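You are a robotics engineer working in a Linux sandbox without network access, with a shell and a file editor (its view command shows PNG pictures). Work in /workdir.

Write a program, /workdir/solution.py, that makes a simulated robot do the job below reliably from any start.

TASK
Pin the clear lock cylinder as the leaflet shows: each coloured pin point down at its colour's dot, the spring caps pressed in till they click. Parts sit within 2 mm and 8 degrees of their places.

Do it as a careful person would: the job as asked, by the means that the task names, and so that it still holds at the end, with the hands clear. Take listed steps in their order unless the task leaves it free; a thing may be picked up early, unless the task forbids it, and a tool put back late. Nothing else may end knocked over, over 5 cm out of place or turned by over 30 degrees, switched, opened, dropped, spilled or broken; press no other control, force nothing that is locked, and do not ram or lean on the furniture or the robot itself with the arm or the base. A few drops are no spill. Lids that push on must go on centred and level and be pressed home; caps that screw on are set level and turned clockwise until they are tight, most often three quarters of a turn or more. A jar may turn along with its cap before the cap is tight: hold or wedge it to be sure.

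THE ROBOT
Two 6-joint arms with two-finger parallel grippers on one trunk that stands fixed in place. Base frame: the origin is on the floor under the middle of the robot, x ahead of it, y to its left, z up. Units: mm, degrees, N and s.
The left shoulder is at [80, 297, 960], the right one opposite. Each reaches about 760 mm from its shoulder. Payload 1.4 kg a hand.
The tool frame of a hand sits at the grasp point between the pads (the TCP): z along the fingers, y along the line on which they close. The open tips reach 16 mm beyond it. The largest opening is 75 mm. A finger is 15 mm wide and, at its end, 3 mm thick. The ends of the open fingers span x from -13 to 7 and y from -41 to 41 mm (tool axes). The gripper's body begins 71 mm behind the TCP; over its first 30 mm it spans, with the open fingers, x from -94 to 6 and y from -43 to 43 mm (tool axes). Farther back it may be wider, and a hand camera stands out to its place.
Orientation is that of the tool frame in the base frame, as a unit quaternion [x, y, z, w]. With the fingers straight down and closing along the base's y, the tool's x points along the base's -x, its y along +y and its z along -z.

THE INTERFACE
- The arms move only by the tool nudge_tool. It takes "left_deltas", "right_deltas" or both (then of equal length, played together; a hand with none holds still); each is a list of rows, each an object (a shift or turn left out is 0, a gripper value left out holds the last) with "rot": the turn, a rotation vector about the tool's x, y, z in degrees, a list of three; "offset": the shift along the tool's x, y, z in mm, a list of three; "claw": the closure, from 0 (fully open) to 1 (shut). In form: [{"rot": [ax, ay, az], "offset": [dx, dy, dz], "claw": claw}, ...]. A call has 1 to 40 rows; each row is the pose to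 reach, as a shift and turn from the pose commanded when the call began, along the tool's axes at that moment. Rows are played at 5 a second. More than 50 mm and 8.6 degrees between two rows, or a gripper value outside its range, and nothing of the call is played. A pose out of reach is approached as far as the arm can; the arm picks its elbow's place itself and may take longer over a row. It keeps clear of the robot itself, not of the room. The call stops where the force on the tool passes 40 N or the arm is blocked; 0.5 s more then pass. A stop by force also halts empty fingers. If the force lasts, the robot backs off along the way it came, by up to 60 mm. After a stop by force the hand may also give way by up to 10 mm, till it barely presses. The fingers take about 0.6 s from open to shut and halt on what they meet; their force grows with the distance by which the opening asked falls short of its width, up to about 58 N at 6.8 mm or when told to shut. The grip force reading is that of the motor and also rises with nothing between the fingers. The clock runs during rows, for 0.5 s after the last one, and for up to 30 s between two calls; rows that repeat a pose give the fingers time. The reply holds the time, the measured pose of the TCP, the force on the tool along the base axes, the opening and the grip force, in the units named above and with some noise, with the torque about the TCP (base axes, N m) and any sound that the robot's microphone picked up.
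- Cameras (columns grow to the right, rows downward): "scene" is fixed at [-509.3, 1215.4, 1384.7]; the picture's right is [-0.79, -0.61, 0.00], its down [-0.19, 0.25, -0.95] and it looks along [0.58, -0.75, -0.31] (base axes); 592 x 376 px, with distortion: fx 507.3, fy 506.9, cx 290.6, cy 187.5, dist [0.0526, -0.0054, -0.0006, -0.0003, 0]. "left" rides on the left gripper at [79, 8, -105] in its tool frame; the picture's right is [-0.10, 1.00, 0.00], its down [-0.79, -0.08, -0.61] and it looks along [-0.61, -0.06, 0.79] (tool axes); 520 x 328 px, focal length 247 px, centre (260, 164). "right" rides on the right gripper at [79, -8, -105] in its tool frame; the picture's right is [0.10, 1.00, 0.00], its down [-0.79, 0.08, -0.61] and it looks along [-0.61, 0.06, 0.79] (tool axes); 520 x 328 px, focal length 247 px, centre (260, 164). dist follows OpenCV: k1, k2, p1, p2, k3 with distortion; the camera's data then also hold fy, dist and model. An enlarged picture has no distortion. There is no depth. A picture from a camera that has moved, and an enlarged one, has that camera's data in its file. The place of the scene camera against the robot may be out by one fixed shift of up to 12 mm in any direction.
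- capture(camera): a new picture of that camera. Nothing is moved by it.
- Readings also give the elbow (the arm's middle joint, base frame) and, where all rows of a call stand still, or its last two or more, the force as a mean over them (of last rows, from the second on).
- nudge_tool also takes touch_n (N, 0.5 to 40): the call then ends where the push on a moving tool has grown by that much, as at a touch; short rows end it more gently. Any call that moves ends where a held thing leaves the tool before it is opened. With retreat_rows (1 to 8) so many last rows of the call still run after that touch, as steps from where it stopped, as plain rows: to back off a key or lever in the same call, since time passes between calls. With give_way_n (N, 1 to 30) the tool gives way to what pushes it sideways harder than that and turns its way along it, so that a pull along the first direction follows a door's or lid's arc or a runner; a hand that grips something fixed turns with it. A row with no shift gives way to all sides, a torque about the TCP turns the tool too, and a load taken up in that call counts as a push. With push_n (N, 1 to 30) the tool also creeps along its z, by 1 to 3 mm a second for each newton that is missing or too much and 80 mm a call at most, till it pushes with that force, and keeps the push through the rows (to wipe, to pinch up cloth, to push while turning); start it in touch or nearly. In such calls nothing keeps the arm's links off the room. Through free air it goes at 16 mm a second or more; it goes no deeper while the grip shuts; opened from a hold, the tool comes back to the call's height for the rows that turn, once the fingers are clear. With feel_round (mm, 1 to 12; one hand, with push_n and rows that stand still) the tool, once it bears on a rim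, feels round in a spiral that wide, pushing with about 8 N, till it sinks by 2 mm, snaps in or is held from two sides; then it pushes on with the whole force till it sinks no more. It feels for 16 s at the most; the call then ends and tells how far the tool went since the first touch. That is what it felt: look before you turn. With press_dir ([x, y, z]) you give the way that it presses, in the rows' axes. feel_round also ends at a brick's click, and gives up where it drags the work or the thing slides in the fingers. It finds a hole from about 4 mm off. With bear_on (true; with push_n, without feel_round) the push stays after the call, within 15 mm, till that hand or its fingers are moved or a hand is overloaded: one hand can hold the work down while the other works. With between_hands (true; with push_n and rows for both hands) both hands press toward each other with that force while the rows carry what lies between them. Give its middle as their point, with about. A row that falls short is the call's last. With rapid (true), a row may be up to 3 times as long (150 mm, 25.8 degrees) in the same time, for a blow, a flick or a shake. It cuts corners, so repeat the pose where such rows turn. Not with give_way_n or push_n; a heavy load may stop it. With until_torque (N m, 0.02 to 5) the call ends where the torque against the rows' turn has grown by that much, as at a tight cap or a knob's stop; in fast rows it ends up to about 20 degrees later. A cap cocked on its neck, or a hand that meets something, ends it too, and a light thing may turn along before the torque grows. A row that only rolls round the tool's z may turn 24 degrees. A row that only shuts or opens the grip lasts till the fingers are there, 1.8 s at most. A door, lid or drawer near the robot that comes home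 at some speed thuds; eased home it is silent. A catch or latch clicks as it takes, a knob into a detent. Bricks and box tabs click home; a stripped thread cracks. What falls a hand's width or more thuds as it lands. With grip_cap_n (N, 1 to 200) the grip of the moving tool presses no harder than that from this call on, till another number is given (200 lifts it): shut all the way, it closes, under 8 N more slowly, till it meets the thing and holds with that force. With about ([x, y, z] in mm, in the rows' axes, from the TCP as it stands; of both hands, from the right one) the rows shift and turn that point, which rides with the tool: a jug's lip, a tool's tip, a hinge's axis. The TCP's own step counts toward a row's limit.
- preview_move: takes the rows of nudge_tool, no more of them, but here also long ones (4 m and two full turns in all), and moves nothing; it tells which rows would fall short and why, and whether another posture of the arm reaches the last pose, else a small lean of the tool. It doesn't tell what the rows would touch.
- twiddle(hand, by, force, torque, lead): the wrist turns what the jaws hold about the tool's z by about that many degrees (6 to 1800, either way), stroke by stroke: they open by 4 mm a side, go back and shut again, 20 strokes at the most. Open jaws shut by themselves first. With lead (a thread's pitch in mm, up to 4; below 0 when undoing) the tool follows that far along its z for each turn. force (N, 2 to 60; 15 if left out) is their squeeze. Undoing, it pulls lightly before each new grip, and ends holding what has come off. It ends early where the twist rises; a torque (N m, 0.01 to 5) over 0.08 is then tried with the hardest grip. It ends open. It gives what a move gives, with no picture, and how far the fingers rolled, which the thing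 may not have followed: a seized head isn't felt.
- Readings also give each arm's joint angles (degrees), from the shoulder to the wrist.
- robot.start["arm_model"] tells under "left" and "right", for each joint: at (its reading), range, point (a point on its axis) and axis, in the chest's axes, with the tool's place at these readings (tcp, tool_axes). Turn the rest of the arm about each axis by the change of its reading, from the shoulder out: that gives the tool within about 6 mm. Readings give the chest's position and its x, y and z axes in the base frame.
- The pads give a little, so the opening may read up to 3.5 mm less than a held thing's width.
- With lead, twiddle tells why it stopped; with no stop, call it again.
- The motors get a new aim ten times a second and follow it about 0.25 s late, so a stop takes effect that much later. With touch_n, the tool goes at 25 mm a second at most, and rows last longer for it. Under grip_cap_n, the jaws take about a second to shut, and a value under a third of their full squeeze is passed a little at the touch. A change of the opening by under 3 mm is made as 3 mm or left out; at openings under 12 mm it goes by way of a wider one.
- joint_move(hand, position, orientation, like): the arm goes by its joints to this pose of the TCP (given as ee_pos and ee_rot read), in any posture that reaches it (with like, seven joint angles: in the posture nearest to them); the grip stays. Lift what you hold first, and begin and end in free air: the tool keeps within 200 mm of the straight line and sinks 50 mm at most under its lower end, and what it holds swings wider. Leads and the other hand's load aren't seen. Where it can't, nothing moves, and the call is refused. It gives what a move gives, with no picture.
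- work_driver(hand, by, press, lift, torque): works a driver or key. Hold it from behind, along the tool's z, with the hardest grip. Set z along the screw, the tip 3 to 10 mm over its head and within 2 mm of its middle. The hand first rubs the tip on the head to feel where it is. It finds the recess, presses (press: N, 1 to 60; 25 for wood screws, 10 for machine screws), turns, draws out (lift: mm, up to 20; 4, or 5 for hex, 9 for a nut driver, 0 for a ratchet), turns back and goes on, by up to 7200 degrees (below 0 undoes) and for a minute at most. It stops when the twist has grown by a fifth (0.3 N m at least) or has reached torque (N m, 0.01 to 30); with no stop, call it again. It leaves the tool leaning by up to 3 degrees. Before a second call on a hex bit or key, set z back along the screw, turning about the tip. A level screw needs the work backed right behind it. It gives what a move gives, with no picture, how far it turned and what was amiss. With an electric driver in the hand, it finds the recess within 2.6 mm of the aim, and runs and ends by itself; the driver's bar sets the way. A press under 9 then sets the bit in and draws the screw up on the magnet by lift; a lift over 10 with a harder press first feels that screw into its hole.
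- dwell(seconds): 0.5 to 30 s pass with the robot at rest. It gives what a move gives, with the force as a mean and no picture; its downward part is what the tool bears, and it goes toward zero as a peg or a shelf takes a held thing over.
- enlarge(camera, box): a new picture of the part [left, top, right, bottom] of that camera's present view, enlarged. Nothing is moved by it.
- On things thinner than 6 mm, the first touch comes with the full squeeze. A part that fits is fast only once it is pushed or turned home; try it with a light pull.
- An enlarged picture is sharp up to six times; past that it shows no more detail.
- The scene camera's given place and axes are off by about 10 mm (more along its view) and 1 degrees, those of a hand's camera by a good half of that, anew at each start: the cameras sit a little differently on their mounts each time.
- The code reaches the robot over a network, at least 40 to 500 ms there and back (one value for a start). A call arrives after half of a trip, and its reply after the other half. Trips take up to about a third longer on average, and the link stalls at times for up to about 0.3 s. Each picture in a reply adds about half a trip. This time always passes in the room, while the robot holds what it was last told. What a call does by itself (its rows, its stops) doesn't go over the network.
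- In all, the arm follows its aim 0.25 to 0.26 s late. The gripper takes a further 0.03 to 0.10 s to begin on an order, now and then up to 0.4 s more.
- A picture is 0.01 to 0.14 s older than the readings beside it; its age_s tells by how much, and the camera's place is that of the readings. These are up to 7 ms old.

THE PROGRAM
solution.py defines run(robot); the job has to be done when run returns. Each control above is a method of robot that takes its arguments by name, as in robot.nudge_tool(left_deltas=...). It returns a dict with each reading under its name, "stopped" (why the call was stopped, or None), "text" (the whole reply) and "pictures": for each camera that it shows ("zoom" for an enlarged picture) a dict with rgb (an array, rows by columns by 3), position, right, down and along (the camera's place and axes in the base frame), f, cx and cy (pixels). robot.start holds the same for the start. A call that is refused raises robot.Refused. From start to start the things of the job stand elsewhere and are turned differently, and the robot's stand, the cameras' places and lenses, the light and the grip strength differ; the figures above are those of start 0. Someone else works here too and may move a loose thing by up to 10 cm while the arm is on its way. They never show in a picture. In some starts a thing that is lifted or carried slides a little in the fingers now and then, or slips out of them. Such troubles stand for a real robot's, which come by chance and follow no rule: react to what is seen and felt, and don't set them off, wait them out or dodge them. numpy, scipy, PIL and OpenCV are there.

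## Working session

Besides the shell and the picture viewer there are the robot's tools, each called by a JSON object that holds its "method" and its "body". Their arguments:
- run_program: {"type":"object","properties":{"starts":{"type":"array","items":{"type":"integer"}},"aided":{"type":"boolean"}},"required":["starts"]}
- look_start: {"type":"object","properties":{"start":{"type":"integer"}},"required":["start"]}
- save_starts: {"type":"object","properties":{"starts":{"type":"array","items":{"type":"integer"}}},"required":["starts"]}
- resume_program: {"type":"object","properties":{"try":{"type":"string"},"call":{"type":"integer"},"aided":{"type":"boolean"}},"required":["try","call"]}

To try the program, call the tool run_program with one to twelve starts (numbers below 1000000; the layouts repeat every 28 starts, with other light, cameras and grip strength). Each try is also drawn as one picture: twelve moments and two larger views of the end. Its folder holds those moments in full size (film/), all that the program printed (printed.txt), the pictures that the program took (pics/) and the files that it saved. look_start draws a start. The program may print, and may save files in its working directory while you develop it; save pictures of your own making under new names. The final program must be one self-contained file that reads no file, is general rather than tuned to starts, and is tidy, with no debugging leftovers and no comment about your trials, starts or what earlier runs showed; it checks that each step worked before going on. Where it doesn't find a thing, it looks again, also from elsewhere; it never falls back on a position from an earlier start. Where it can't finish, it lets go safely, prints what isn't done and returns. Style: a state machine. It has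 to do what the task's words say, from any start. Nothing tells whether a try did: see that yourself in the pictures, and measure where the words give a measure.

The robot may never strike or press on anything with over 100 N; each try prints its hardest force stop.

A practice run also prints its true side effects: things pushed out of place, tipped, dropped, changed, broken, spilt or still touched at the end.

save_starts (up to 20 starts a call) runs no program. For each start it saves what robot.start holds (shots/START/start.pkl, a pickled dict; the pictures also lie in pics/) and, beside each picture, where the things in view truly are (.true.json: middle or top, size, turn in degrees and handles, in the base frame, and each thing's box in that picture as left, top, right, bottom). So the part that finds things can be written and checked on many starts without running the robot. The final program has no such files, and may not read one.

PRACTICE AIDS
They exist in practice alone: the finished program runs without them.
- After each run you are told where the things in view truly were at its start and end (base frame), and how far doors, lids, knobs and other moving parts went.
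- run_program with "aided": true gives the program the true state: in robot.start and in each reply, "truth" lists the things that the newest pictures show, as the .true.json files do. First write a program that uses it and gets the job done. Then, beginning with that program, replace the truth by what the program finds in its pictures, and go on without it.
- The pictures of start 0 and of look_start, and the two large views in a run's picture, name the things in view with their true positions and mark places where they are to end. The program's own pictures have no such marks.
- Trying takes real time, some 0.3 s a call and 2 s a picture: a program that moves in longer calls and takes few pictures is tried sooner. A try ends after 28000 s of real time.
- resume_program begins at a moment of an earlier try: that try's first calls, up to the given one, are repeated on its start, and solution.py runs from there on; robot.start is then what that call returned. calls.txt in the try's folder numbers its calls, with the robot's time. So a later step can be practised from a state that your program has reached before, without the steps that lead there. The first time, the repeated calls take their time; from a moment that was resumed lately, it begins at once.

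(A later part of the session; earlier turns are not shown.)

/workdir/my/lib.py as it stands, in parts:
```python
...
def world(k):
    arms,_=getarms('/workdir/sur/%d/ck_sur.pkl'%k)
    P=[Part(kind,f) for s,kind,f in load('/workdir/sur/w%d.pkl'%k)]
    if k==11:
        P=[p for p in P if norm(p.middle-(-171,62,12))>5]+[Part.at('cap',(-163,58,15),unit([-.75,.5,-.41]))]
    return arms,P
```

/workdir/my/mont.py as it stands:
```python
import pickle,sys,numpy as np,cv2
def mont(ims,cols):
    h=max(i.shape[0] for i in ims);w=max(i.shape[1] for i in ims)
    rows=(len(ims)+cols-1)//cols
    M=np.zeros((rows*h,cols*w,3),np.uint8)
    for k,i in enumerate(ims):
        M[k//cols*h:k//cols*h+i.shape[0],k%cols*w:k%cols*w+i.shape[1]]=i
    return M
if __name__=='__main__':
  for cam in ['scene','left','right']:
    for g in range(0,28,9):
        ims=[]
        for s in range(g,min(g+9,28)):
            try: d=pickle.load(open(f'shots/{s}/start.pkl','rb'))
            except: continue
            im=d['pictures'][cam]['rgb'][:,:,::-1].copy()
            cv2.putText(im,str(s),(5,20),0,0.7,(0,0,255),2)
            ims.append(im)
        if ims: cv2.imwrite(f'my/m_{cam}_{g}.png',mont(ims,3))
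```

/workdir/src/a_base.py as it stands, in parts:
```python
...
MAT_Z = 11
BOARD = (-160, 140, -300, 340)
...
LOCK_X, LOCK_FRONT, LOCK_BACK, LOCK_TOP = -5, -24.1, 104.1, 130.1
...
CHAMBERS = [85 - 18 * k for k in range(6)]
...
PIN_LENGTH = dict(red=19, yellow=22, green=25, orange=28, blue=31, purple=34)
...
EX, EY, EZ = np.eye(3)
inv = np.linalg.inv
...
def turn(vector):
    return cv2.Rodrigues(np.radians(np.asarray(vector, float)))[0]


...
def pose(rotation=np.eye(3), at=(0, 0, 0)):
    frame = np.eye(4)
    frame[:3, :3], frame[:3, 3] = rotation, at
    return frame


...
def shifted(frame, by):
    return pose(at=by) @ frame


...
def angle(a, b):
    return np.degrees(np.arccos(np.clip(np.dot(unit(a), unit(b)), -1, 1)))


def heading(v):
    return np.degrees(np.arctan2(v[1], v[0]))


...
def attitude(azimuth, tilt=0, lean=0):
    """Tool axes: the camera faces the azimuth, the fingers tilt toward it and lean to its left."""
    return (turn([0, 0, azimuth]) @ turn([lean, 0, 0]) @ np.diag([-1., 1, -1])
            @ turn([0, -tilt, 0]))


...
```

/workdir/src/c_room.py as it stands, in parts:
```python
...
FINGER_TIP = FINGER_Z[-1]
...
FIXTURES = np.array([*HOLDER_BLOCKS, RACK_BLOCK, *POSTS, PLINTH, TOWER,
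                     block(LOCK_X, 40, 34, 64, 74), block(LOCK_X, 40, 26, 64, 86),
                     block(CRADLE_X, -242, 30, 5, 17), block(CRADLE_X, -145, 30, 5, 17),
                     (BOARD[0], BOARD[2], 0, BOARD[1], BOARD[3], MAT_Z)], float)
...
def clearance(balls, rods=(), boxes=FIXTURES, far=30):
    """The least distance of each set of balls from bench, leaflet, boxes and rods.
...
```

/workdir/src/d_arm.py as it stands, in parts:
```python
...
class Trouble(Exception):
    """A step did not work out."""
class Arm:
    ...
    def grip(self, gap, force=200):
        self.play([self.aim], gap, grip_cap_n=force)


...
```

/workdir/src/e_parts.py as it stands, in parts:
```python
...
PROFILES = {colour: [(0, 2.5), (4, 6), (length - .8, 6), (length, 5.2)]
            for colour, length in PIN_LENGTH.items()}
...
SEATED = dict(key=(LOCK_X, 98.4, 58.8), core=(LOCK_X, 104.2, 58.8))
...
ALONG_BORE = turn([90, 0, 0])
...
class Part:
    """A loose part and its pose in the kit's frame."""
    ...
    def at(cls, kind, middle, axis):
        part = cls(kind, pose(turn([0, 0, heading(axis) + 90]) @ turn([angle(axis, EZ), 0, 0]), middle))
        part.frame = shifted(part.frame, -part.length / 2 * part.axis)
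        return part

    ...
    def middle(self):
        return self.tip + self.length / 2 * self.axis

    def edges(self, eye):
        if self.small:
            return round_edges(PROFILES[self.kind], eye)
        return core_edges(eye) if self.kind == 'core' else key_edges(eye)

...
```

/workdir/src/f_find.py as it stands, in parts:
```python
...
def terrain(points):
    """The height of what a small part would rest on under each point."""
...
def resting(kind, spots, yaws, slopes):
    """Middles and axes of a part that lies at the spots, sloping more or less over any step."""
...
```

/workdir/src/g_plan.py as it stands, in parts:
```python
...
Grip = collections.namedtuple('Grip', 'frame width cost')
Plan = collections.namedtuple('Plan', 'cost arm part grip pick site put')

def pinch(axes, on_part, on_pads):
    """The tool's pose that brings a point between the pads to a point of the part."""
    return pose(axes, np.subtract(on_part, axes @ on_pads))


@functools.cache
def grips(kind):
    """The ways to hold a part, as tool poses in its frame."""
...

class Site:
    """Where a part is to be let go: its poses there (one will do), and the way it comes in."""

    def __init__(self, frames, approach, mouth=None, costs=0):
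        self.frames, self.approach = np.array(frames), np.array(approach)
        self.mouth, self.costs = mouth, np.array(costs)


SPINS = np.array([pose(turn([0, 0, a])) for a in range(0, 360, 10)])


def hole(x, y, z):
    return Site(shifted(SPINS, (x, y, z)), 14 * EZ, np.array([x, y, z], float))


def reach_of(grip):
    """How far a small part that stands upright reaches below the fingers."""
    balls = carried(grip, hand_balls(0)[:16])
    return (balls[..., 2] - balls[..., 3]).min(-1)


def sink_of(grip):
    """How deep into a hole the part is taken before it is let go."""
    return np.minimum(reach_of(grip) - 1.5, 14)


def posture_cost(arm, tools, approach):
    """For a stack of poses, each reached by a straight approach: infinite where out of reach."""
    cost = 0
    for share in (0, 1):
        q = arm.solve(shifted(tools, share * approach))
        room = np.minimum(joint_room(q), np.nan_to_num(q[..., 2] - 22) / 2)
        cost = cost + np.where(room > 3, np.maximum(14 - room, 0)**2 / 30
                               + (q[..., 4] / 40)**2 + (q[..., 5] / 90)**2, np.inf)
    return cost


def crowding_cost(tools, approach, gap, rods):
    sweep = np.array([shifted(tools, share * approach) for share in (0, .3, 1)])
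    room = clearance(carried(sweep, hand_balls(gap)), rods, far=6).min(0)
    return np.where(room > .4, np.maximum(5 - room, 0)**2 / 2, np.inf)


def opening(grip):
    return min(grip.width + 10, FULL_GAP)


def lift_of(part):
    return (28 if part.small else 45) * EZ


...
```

```bash
cd /workdir && python3 - <<'E'
s=open('src/g_plan.py').read()
s=s.replace("Plan = collections.namedtuple('Plan', 'cost arm part grip pick site put')","Plan = collections.namedtuple('Plan', 'cost arm grip pick put site')")
a=s.index("class Site:");b=s.index("def reach_of(")
s=s[:a]+'''SPINS = np.array([pose(turn([0, 0, a])) for a in range(0, 360, 10)])


class Site:
    """Where a part is taken or let go: its poses there (one will do), and the way in and out."""

    def __init__(self, frames, approach, mouth=None, costs=0):
        self.frames, self.approach = np.array(frames), np.array(approach)
        self.mouth, self.costs = mouth, np.array(costs)

    def tools(self, arm, holds):
        """The tool's poses, and what they cost, for each of a stack of holds on the part."""
        tools, costs = self.frames @ holds[:, None], self.costs
        if self.mouth is not None:
            sink = sink_of(holds)[:, None]
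            tools[..., 2, 3] -= sink
            costs = costs + np.where(sink > 5, (10 - sink)**2 / 3, np.inf)
        return tools, costs + posture_cost(arm, tools, self.approach)


def chamber_site(y):
    mouth = np.array([LOCK_X, y, LOCK_TOP])
    return Site(shifted(SPINS, mouth), 24 * EZ, mouth)


def bore_site(kind):
    seat = pose(ALONG_BORE, SEATED[kind])
    return Site([shifted(seat, -short * EY) for short in (4, 14)], -136 * EY, costs=(0, 1))


def site_of(part):
    """The place where a part is; a driver may be taken by either end."""
    if not part.small:
        return Site([part.frame], 45 * EZ)
    ways = [part] + [part.reversed()] * (part.kind == 'driver')
    return Site(np.vstack([way.frame @ SPINS for way in ways]), 30 * EZ)


def free_places(kind, rods, count, rng):
    """Poses in which a part could lie on the mat with room all round it."""
    spots = rng.uniform((BOARD[0] + 45, BOARD[2] + 45, 0), (BOARD[1] - 45, BOARD[3] - 45, 0), (40 * count, 3))
    middles, axes = resting(kind, spots, rng.uniform(-np.pi, np.pi, len(spots)), 1)
    length, radius = PROFILES[kind][-1]
    line = middles[:, None] + np.linspace(-.5, .5, 7)[:, None] * length * axes[:, None]
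    line[..., 2] = MAT_Z + radius + 8
    room = clearance(np.dstack([line, np.zeros(line.shape[:2])]), rods, FIXTURES[:-1], far=50)
    free = (room > radius + 12) & (terrain(line) == MAT_Z).all(1)
    return np.array([Part.at(kind, *place).frame for place in zip(middles[free], axes[free][:count])])


'''+s[b:]
s=s.replace("np.minimum(reach_of(grip) - 1.5, 14)","np.minimum(reach_of(grip) - 1.5, 10)")
a=s.index("def lift_of(");b=s.index("@functools.cache\ndef glances")
s=s[:a]+'''def best_pose(tools, costs, approach, gap, rods, limit=np.inf):
    """The cheapest of the tool's poses once crowding is counted, and its cost."""
    hopeful = [k for k in np.argsort(costs)[:40] if costs[k] < limit]
    if not hopeful:
        return None, np.inf
    total = costs[hopeful] + crowding_cost(tools[hopeful], approach, gap, rods)
    return tools[hopeful[total.argmin()]], total.min()


def best_plan(arms, kind, source, target, rods, limit):
    """The cheapest way to take a part from site to site, if there is one under the limit."""
    options, best = grips(kind), None
    holds, own = (np.array(column) for column in list(zip(*options))[::2])
    ends = {arm: (*source.tools(arm, holds), *target.tools(arm, holds)) for arm in arms}
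    least = np.array([own + ends[arm][1].min(1) + ends[arm][3].min(1) for arm in arms])
    for which, k in zip(*np.unravel_index(np.argsort(least, None), least.shape)):
        if least[which, k] >= limit - .5:
            break
        picks, pick_costs, puts, put_costs = (table[k] for table in ends[arms[which]])
        gap, spare = opening(options[k]), limit - own[k]
        pick, first = best_pose(picks, pick_costs, source.approach, gap, rods, spare - put_costs.min())
        put, second = best_pose(puts, put_costs, target.approach, gap, rods, spare - first)
        if first + second < spare:
            limit = own[k] + first + second
            best = Plan(limit, arms[which], options[k], pick, put, target)
    return best


def relay_plan(arms, part, target, rods, limit, rng):
    """A plan to lay a part down where it can be taken better; its cost is that of both legs."""
    source, best = site_of(part), None
    for attempt in range(16):
        stops = Site(free_places(part.kind, rods, 120 // (1 + attempt), rng), source.approach)
        onward = best_plan(arms[attempt % 2:][:1], part.kind, stops, target, rods, min(limit, 30))
        if onward:
            stop = site_of(Part(part.kind, onward.pick @ inv(onward.grip.frame)))
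            first = best_plan(arms, part.kind, source, stop, rods, limit - onward.cost)
            if first:
                limit = first.cost + onward.cost
                best = first._replace(cost=limit)
        if best and attempt >= 3:
            break
    return best


def best_touch(arms, point, way, rods):
    """An arm, a tool pose and a point of the shut fingers with which to press on a point."""
    if way[2]:
        pad, choices = (1.7, 0, FINGER_TIP), itertools.product(range(-60, 61, 10), range(-10, 50, 5), [0])
    else:
        pad, choices = (-1, 4, 8), itertools.product((-15, 0, 15), range(0, 55, 5), range(0, 30, 5))
    choices = np.array(list(choices))
    tools = np.array([pinch(attitude(*choice), point, pad) for choice in choices])
    found = [(*best_pose(tools, posture_cost(arm, tools, -15 * way) + np.abs(choices) @ (.02, .06, .05),
                         -15 * way, 0, rods), arm) for arm in arms]
    tool, cost, arm = min(found, key=lambda option: option[1] + (option[2] is not arms[0]))
    if cost == np.inf:
        raise Trouble('no hand can press there')
    return arm, tool, np.array(pad)


'''+s[b:]
open('src/g_plan.py','w').write(s)
s=open('src/e_parts.py').read()
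s=s.replace('''    def edges(self, eye):''','''    def reversed(self):
        return Part.at(self.kind, self.middle, -self.axis)

    def edges(self, eye):''')
open('src/e_parts.py','w').write(s)
E
cat > my/pe.py <<'E'
exec(open('/workdir/my/lib.py').read())
cv2.setNumThreads(1)
rng=np.random.default_rng(0)
f=lambda pl:'XX' if pl is None else '%s%.0f'%(pl.arm.name[0],pl.cost)
for k in map(int,sys.argv[1:]):
    arms,P=world(k);t0=time.time();out=[]
    rods=lambda but:[r for p in P if p is not but for r in p.rods()]
    def do(p,site):
        pl=best_plan(arms,p.kind,site_of(p),site,rods(p),60)
        if pl and pl.cost<20: return
        t=time.time();r=relay_plan(arms,p,site,rods(p),80,rng)
        q=r and Part(p.kind,r.put@inv(r.grip.frame))
        out.append('%s(%d,%d h%d t%d):%s>%s%s %.0fs'%(p.kind,*p.middle[:2],heading(p.axis),angle(p.axis,EZ),f(pl),f(r),'(%d,%d h%d)'%(*q.middle[:2],heading(q.axis)) if r else '',time.time()-t))
    for kind in('core','key'):
        p=[p for p in P if p.kind==kind][0];do(p,bore_site(kind));p.frame=pose(ALONG_BORE,SEATED[kind])
    for i,c in enumerate('green purple orange red yellow blue'.split()):
        do([p for p in P if p.kind==c][0],chamber_site(CHAMBERS[i]))
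    P=[p for p in P if p.kind not in PIN_LENGTH]
    for p in P:
        if p.kind in('driver','cap'): do(p,chamber_site(CHAMBERS[2]))
    print(k,'%.0fs'%(time.time()-t0),' | '.join(out),flush=True)
E
export OMP_NUM_THREADS=1 OPENBLAS_NUM_THREADS=1; python3 my/pe.py $(seq 0 13) > /tmp/a.txt & python3 my/pe.py $(seq 14 27) > /tmp/b.txt; wait; cat /tmp/a.txt /tmp/b.txt
```

```text
0 29s cap(-92,-125 h94 t84):r32>XX 16s
1 25s core(-21,-260 h20 t88):XX>r15(-9,-224 h-97) 1s | driver(21,350 h84 t89):XX>XX 8s | driver(74,354 h-89 t90):XX>XX 8s
2 28s cap(-174,110 h-91 t84):XX>XX 17s
3 19s cap(-147,133 h23 t84):XX>XX 8s
4 43s driver(-6,249 h-19 t90):l20>XX 8s | cap(-144,-6 h89 t84):XX>XX 7s | cap(-91,-74 h-104 t84):XX>XX 8s | cap(-151,-47 h-72 t83):XX>XX 8s
5 61s cap(-101,148 h-22 t84):r24>XX 17s | cap(-86,-81 h16 t83):XX>XX 15s | cap(-151,31 h57 t82):XX>XX 17s
6 24s cap(-141,-82 h95 t83):XX>XX 11s
7 32s core(-16,-261 h-91 t90):XX>r9(-43,-201 h171) 1s | cap(-144,69 h-102 t84):XX>XX 9s | cap(-131,151 h-106 t84):XX>XX 9s
8 13s core(13,-245 h72 t88):XX>r11(-13,-237 h-129) 1s
9 28s cap(-157,93 h-28 t76):r27>XX 17s
10 23s core(-69,-283 h-9 t88):XX>r14(6,-165 h-85) 1s | cap(-146,-88 h81 t84):XX>XX 11s
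11 19s yellow(-171,241 h-178 t89):r23>XX 8s
12 13s 
13 11s 
14 13s 
15 9s 
16 58s cap(-152,-13 h-81 t83):XX>XX 15s | cap(-145,108 h-81 t84):XX>XX 15s | driver(118,357 h-89 t90):l24>XX 15s
17 31s core(-12,-244 h57 t88):XX>r19(8,-161 h-97) 1s | cap(-179,34 h-65 t84):XX>XX 17s
18 30s core(-134,-208 h16 t87):XX>r34(-23,-166 h105) 2s | cap(-98,-87 h90 t84):XX>XX 14s
19 24s yellow(-171,219 h179 t89):r27>XX 8s | driver(122,150 h-56 t0):XX>XX 7s
20 21s driver(-9,234 h-1 t89):XX>XX 6s | cap(-168,103 h-89 t84):XX>XX 5s
21 11s 
22 11s 
23 36s cap(-144,-93 h-86 t84):r20>XX 9s | cap(-107,141 h129 t83):l25>XX 8s | cap(-163,16 h-167 t113):l26>XX 9s
24 37s core(-34,-279 h10 t88):XX>r13(10,-165 h-99) 1s | driver(97,352 h85 t89):XX>XX 12s | cap(-93,-89 h-93 t83):r23>XX 13s
25 10s 
26 18s cap(-89,-125 h-173 t84):r26>XX 7s
27 18s cap(-148,112 h-80 t83):XX>XX 7s
```

```bash
cd /workdir && python3 - <<'E'
s=open('src/g_plan.py').read()
s=s.replace('''    return np.array([Part.at(kind, *place).frame for place in zip(middles[free], axes[free][:count])])
''','''    frames = np.array([Part.at(kind, *place).frame for place in zip(middles[free], axes[free][:count])])
    return frames.reshape(-1, 4, 4) @ pose(turn(-90 * EZ * (kind != 'core')))
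''').replace("(40 * count, 3))","(3000, 3))").replace('''with room all round it."""''','''with room all round it, its grips facing up."""''')
open('src/g_plan.py','w').write(s)
E
export OMP_NUM_THREADS=1 OPENBLAS_NUM_THREADS=1; python3 my/pe.py $(seq 0 11) > /tmp/a.txt & python3 my/pe.py $(seq 16 27) > /tmp/b.txt; wait; cat /tmp/a.txt /tmp/b.txt
```

```text
0 17s cap(-92,-125 h94 t84):r32>r20(-20,-190 h1) 3s
1 47s core(-21,-260 h20 t88):XX>r16(-17,-224 h-100) 2s | driver(21,350 h84 t89):XX>l50(-25,278 h106) 8s | driver(74,354 h-89 t90):XX>XX 29s
2 23s cap(-174,110 h-91 t84):XX>XX 12s
3 26s cap(-147,133 h23 t84):XX>XX 16s
4 73s driver(-6,249 h-19 t90):l20>l26(-10,275 h-25) 15s | cap(-144,-6 h89 t84):XX>XX 19s | cap(-91,-74 h-104 t84):XX>XX 12s | cap(-151,-47 h-72 t83):XX>XX 13s
5 54s cap(-101,148 h-22 t84):r24>r21(-49,-186 h12) 8s | cap(-86,-81 h16 t83):XX>r14(-15,-190 h21) 4s | cap(-151,31 h57 t82):XX>XX 29s
6 28s cap(-141,-82 h95 t83):XX>XX 15s
7 34s core(-16,-261 h-91 t90):XX>r10(-6,-242 h131) 1s | cap(-144,69 h-102 t84):XX>XX 11s | cap(-131,151 h-106 t84):XX>XX 8s
8 14s core(13,-245 h72 t88):XX>r8(-45,-186 h-169) 1s
9 18s cap(-157,93 h-28 t76):r27>r25(1,-208 h8) 7s
10 39s core(-69,-283 h-9 t88):XX>XX 4s | cap(-146,-88 h81 t84):XX>XX 24s
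11 14s yellow(-171,241 h-178 t89):r23>l28(-94,155 h42) 4s
16 40s cap(-152,-13 h-81 t83):XX>l26(-22,292 h-74) 5s | cap(-145,108 h-81 t84):XX>XX 10s | driver(118,357 h-89 t90):l24>l37(-84,141 h53) 12s
17 34s core(-12,-244 h57 t88):XX>r23(5,-227 h-107) 1s | cap(-179,34 h-65 t84):XX>XX 20s
18 38s core(-134,-208 h16 t87):XX>XX 4s | cap(-98,-87 h90 t84):XX>XX 18s
19 24s yellow(-171,219 h179 t89):r27>l51(-73,108 h90) 4s | driver(122,150 h-56 t0):XX>XX 11s
20 32s driver(-9,234 h-1 t89):XX>l42(-27,230 h88) 12s | cap(-168,103 h-89 t84):XX>XX 10s
21 10s 
22 11s 
23 17s cap(-144,-93 h-86 t84):r20>r29(-109,-196 h-54) 2s | cap(-107,141 h129 t83):l25>l27(-79,134 h-115) 4s | cap(-163,16 h-167 t113):l26>r23(-63,-204 h-53) 2s
24 47s core(-34,-279 h10 t88):XX>r11(-10,-180 h105) 1s | driver(97,352 h85 t89):XX>XX 30s | cap(-93,-89 h-93 t83):r23>r29(-95,-189 h-6) 5s
25 10s 
26 18s cap(-89,-125 h-173 t84):r26>r26(-64,-72 h-70) 6s
27 21s cap(-148,112 h-80 t83):XX>XX 10s
```

```bash
cd /workdir; ls; ls src my ex; wc -l src/*.py; cat src/a_base.py
```

```text
__pycache__
ex
my
pics
runs
shots
solution.py
src
start0
sur
ex:
cal.py
e1.py
e2.py
e3.py
e4.py
e5.py
e6.py
e7.py
e8.py
h.py
s1.py

my:
G.pkl
G4.pkl
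T.pkl
T3.pkl
T4.pkl
a.png
b.png
b.sh
ba.py
ba2.py
ba3.py
ba4.py
ba5.py
ba6.py
c.png
fc.py
ff.py
fs.py
fw.py
jf.py
kf.py
lib.py
links.py
m.py
m_left_0.png
m_left_18.png
m_left_27.png
m_left_9.png
m_right_0.png
m_right_18.png
m_right_27.png
m_right_9.png
m_scene_0.png
m_scene_18.png
m_scene_27.png
m_scene_9.png
mont.py
pe.py
reach.py
reach2.py
rough.py
t.py
tab.py

src:
a_base.py
b_edges.py
c_room.py
d_arm.py
dev.py
e_parts.py
f_find.py
g_plan.py
h_job.py
kin0.py
x0.py
x1.py
  181 src/a_base.py
  336 src/b_edges.py
   90 src/c_room.py
  386 src/d_arm.py
   62 src/dev.py
  143 src/e_parts.py
  291 src/f_find.py
  229 src/g_plan.py
   95 src/h_job.py
   31 src/kin0.py
   40 src/x0.py
   82 src/x1.py
 1966 total
"""Pins the clear teaching lock cylinder: core, key, key pins, driver pins, spring caps.

All places are in the kit's frame: the origin lies on the bench under the middle of the
board, x points away from the robot, y to its left, z up (mm, degrees). Each hand finds
itself in that frame by fitting the kit's fixed edges to its camera's pictures.
"""
import collections
import copy
import functools
import itertools

import cv2
import numpy as np
from scipy.spatial.transform import Rotation

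# ---------------------------------------------------------------- the kit

MAT_Z = 11
BOARD = (-160, 140, -300, 340)
BENCH_FRONT, BENCH_HEIGHT = -210, 740
HOLDERS = [(x, y) for x in (-118, -60, 25, 83) for y in (185, 240, 295)]
HOLDER_Z = 19
RACK = [(-122, 118 - 42 * k) for k in range(6)]
RACK_Z = 38
LOCK_X, LOCK_FRONT, LOCK_BACK, LOCK_TOP = -5, -24.1, 104.1, 130.1
BORE_Z, BORE_R = 59, 25.1
CHAMBERS = [85 - 18 * k for k in range(6)]
DOT_X, DOT_Z = -47, 23.1
CRADLE_X, KEY_X = -105, 82
PIN_LENGTH = dict(red=19, yellow=22, green=25, orange=28, blue=31, purple=34)


def block(x, y, half_x, half_y, top, foot=0):
    return (x - half_x, y - half_y, foot, x + half_x, y + half_y, top)


HOLDER_BLOCKS = [block(x, y, 12, 12, HOLDER_Z) for x, y in HOLDERS]
RACK_BLOCK = block(-122, 13, 12, 117, RACK_Z)
POSTS = ([block(CRADLE_X + s * 28.7, y, 3.1, 5, 39) for s in (-1, 1) for y in (-242, -145)]
         + [block(KEY_X + s * 6.3, y, 3, 4, 40) for s in (-1, 1) for y in (-214, -110)])
PLINTH = block(LOCK_X, 40, 49.8, 79.7, 22.3)
TOWER = block(LOCK_X, 40, 13.1, 64.1, LOCK_TOP)

# ---------------------------------------------------------------- geometry

EX, EY, EZ = np.eye(3)
inv = np.linalg.inv


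def norm(v):
    return np.linalg.norm(v, axis=-1)


def unit(v):
    v = np.asarray(v, float)
    return v / np.maximum(norm(v)[..., None], 1e-9)


def turn(vector):
    return cv2.Rodrigues(np.radians(np.asarray(vector, float)))[0]


def turn_of(matrix):
    return np.degrees(Rotation.from_matrix(matrix[:3, :3]).as_rotvec())


def pose(rotation=np.eye(3), at=(0, 0, 0)):
    frame = np.eye(4)
    frame[:3, :3], frame[:3, 3] = rotation, at
    return frame


def twist(six):
    return pose(turn(six[3:]), six[:3])


def shifted(frame, by):
    return pose(at=by) @ frame


def apply(frame, points):
    return np.asarray(points) @ frame[:3, :3].T + frame[:3, 3]


def swing(a, b):
    """The least rotation that takes direction a to direction b."""
    axis = np.cross(a, b)
    return turn(unit(axis) * np.degrees(np.arctan2(norm(axis), np.dot(a, b))))


def angle(a, b):
    return np.degrees(np.arccos(np.clip(np.dot(unit(a), unit(b)), -1, 1)))


def heading(v):
    return np.degrees(np.arctan2(v[1], v[0]))


def between(a, b, share):
    return pose(turn(share * turn_of(b[:3, :3] @ a[:3, :3].T)) @ a[:3, :3],
                a[:3, 3] + share * (b[:3, 3] - a[:3, 3]))


def attitude(azimuth, tilt=0, lean=0):
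    """Tool axes: the camera faces the azimuth, the fingers tilt toward it and lean to its left."""
    return (turn([0, 0, azimuth]) @ turn([lean, 0, 0]) @ np.diag([-1., 1, -1])
            @ turn([0, -tilt, 0]))


def ground(points):
    """The height of board or bench under each point."""
    flat = np.asarray(points)[..., :2]
    return MAT_Z * ((flat > BOARD[::2]) & (flat < BOARD[1::2])).all(-1)


# ---------------------------------------------------------------- arm kinematics

JOINT_LOW = np.array([-140, -85, 21, -85, -84, -114.])
JOINT_HIGH = np.array([140, 114, 170, 85, 84, 114.])
JOINT_AXIS = (2, 1, 1, 1, 2, 0)
JOINT_ZERO = (0, 0, 90, 0, 0, 0)
LINKS = ((0, 0, 0), (20, 0, 0), (0, 0, 264), (245, 0, 60), (74, 0, 0), (0, 0, 0))
FLANGE = pose(turn([0, 90, 0]), (166.3, 0, -44))
LINK_MASS = np.array([0, 1.47, .98, .47, .4, .7])
LINK_MIDDLE = ((0, 0, 0), (0, 0, 130), (120, 0, 55), (60, 0, 50), (35, 0, 0), (80, 0, 0))


def link_frames(q):
    frame, frames = np.eye(4), []
    for value, axis, zero, link in zip(q, JOINT_AXIS, JOINT_ZERO, LINKS):
        frame = frame @ pose(turn(np.eye(3)[axis] * (value - zero)), link)
        frames.append(frame)
    return np.array(frames)


def forward(q):
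    """The tool's pose, seen from the first joint's axis at shoulder height."""
    return link_frames(q)[-1] @ FLANGE


def inverse(tool):
    """Joint angles for one tool pose or a stack of them; NaN where out of reach."""
    flange = tool @ inv(FLANGE)
    wrist, axes = flange[..., :3, 3], flange[..., :3, :3]
    first = np.arctan2(wrist[..., 1], wrist[..., 0])
    cos, sin = np.cos(first)[..., None], np.sin(first)[..., None]
    out = cos * axes[..., 0, :] + sin * axes[..., 1, :]
    side = cos * axes[..., 1, :] - sin * axes[..., 0, :]
    pitch = np.arctan2(-axes[..., 2, 0], out[..., 0])
    reach = norm(wrist[..., :2]) - LINKS[1][0] - LINKS[4][0] * np.cos(pitch)
    rise = wrist[..., 2] + LINKS[4][0] * np.sin(pitch)
    upper, fore = norm(LINKS[2]), norm(LINKS[3])
    with np.errstate(invalid='ignore'):
        bend = np.arccos((reach**2 + rise**2 - upper**2 - fore**2) / (2 * upper * fore))
    second = np.arctan2(reach, rise) - np.arctan2(fore * np.sin(bend), upper + fore * np.cos(bend))
    third = bend + np.arctan2(LINKS[3][2], LINKS[3][0])
    return np.degrees(np.stack([first, second, third, pitch - second - third + np.pi / 2,
                                np.arcsin(np.clip(side[..., 0], -1, 1)),
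                                np.arctan2(-side[..., 2], side[..., 1])], -1))


def joint_room(q):
    """Degrees left to the nearest joint limit; negative where the pose can't be had."""
    return np.nan_to_num(np.minimum(q - JOINT_LOW, JOINT_HIGH - q), nan=-99).min(-1)


def gravity_torque(q):
    frames = link_frames(q)
    middles = np.array([apply(f, m) for f, m in zip(frames, LINK_MIDDLE)])
    return np.array([np.cross(LINK_MASS[i:] @ (middles[i:] - f[:3, 3]), -9.81e-3 * EZ)
                     @ f[:3, JOINT_AXIS[i]] for i, f in enumerate(frames)])


def jacobian(q, point=(0, 0, 0)):
    """Shift of a tool point and turn of the tool for one degree of each joint."""
    frames = link_frames(q)
    axes = frames[np.arange(6), :3, JOINT_AXIS]
    levers = apply(frames[-1] @ FLANGE, point) - frames[:, :3, 3]
    return np.vstack([np.radians(np.cross(axes, levers)).T, axes.T])
```

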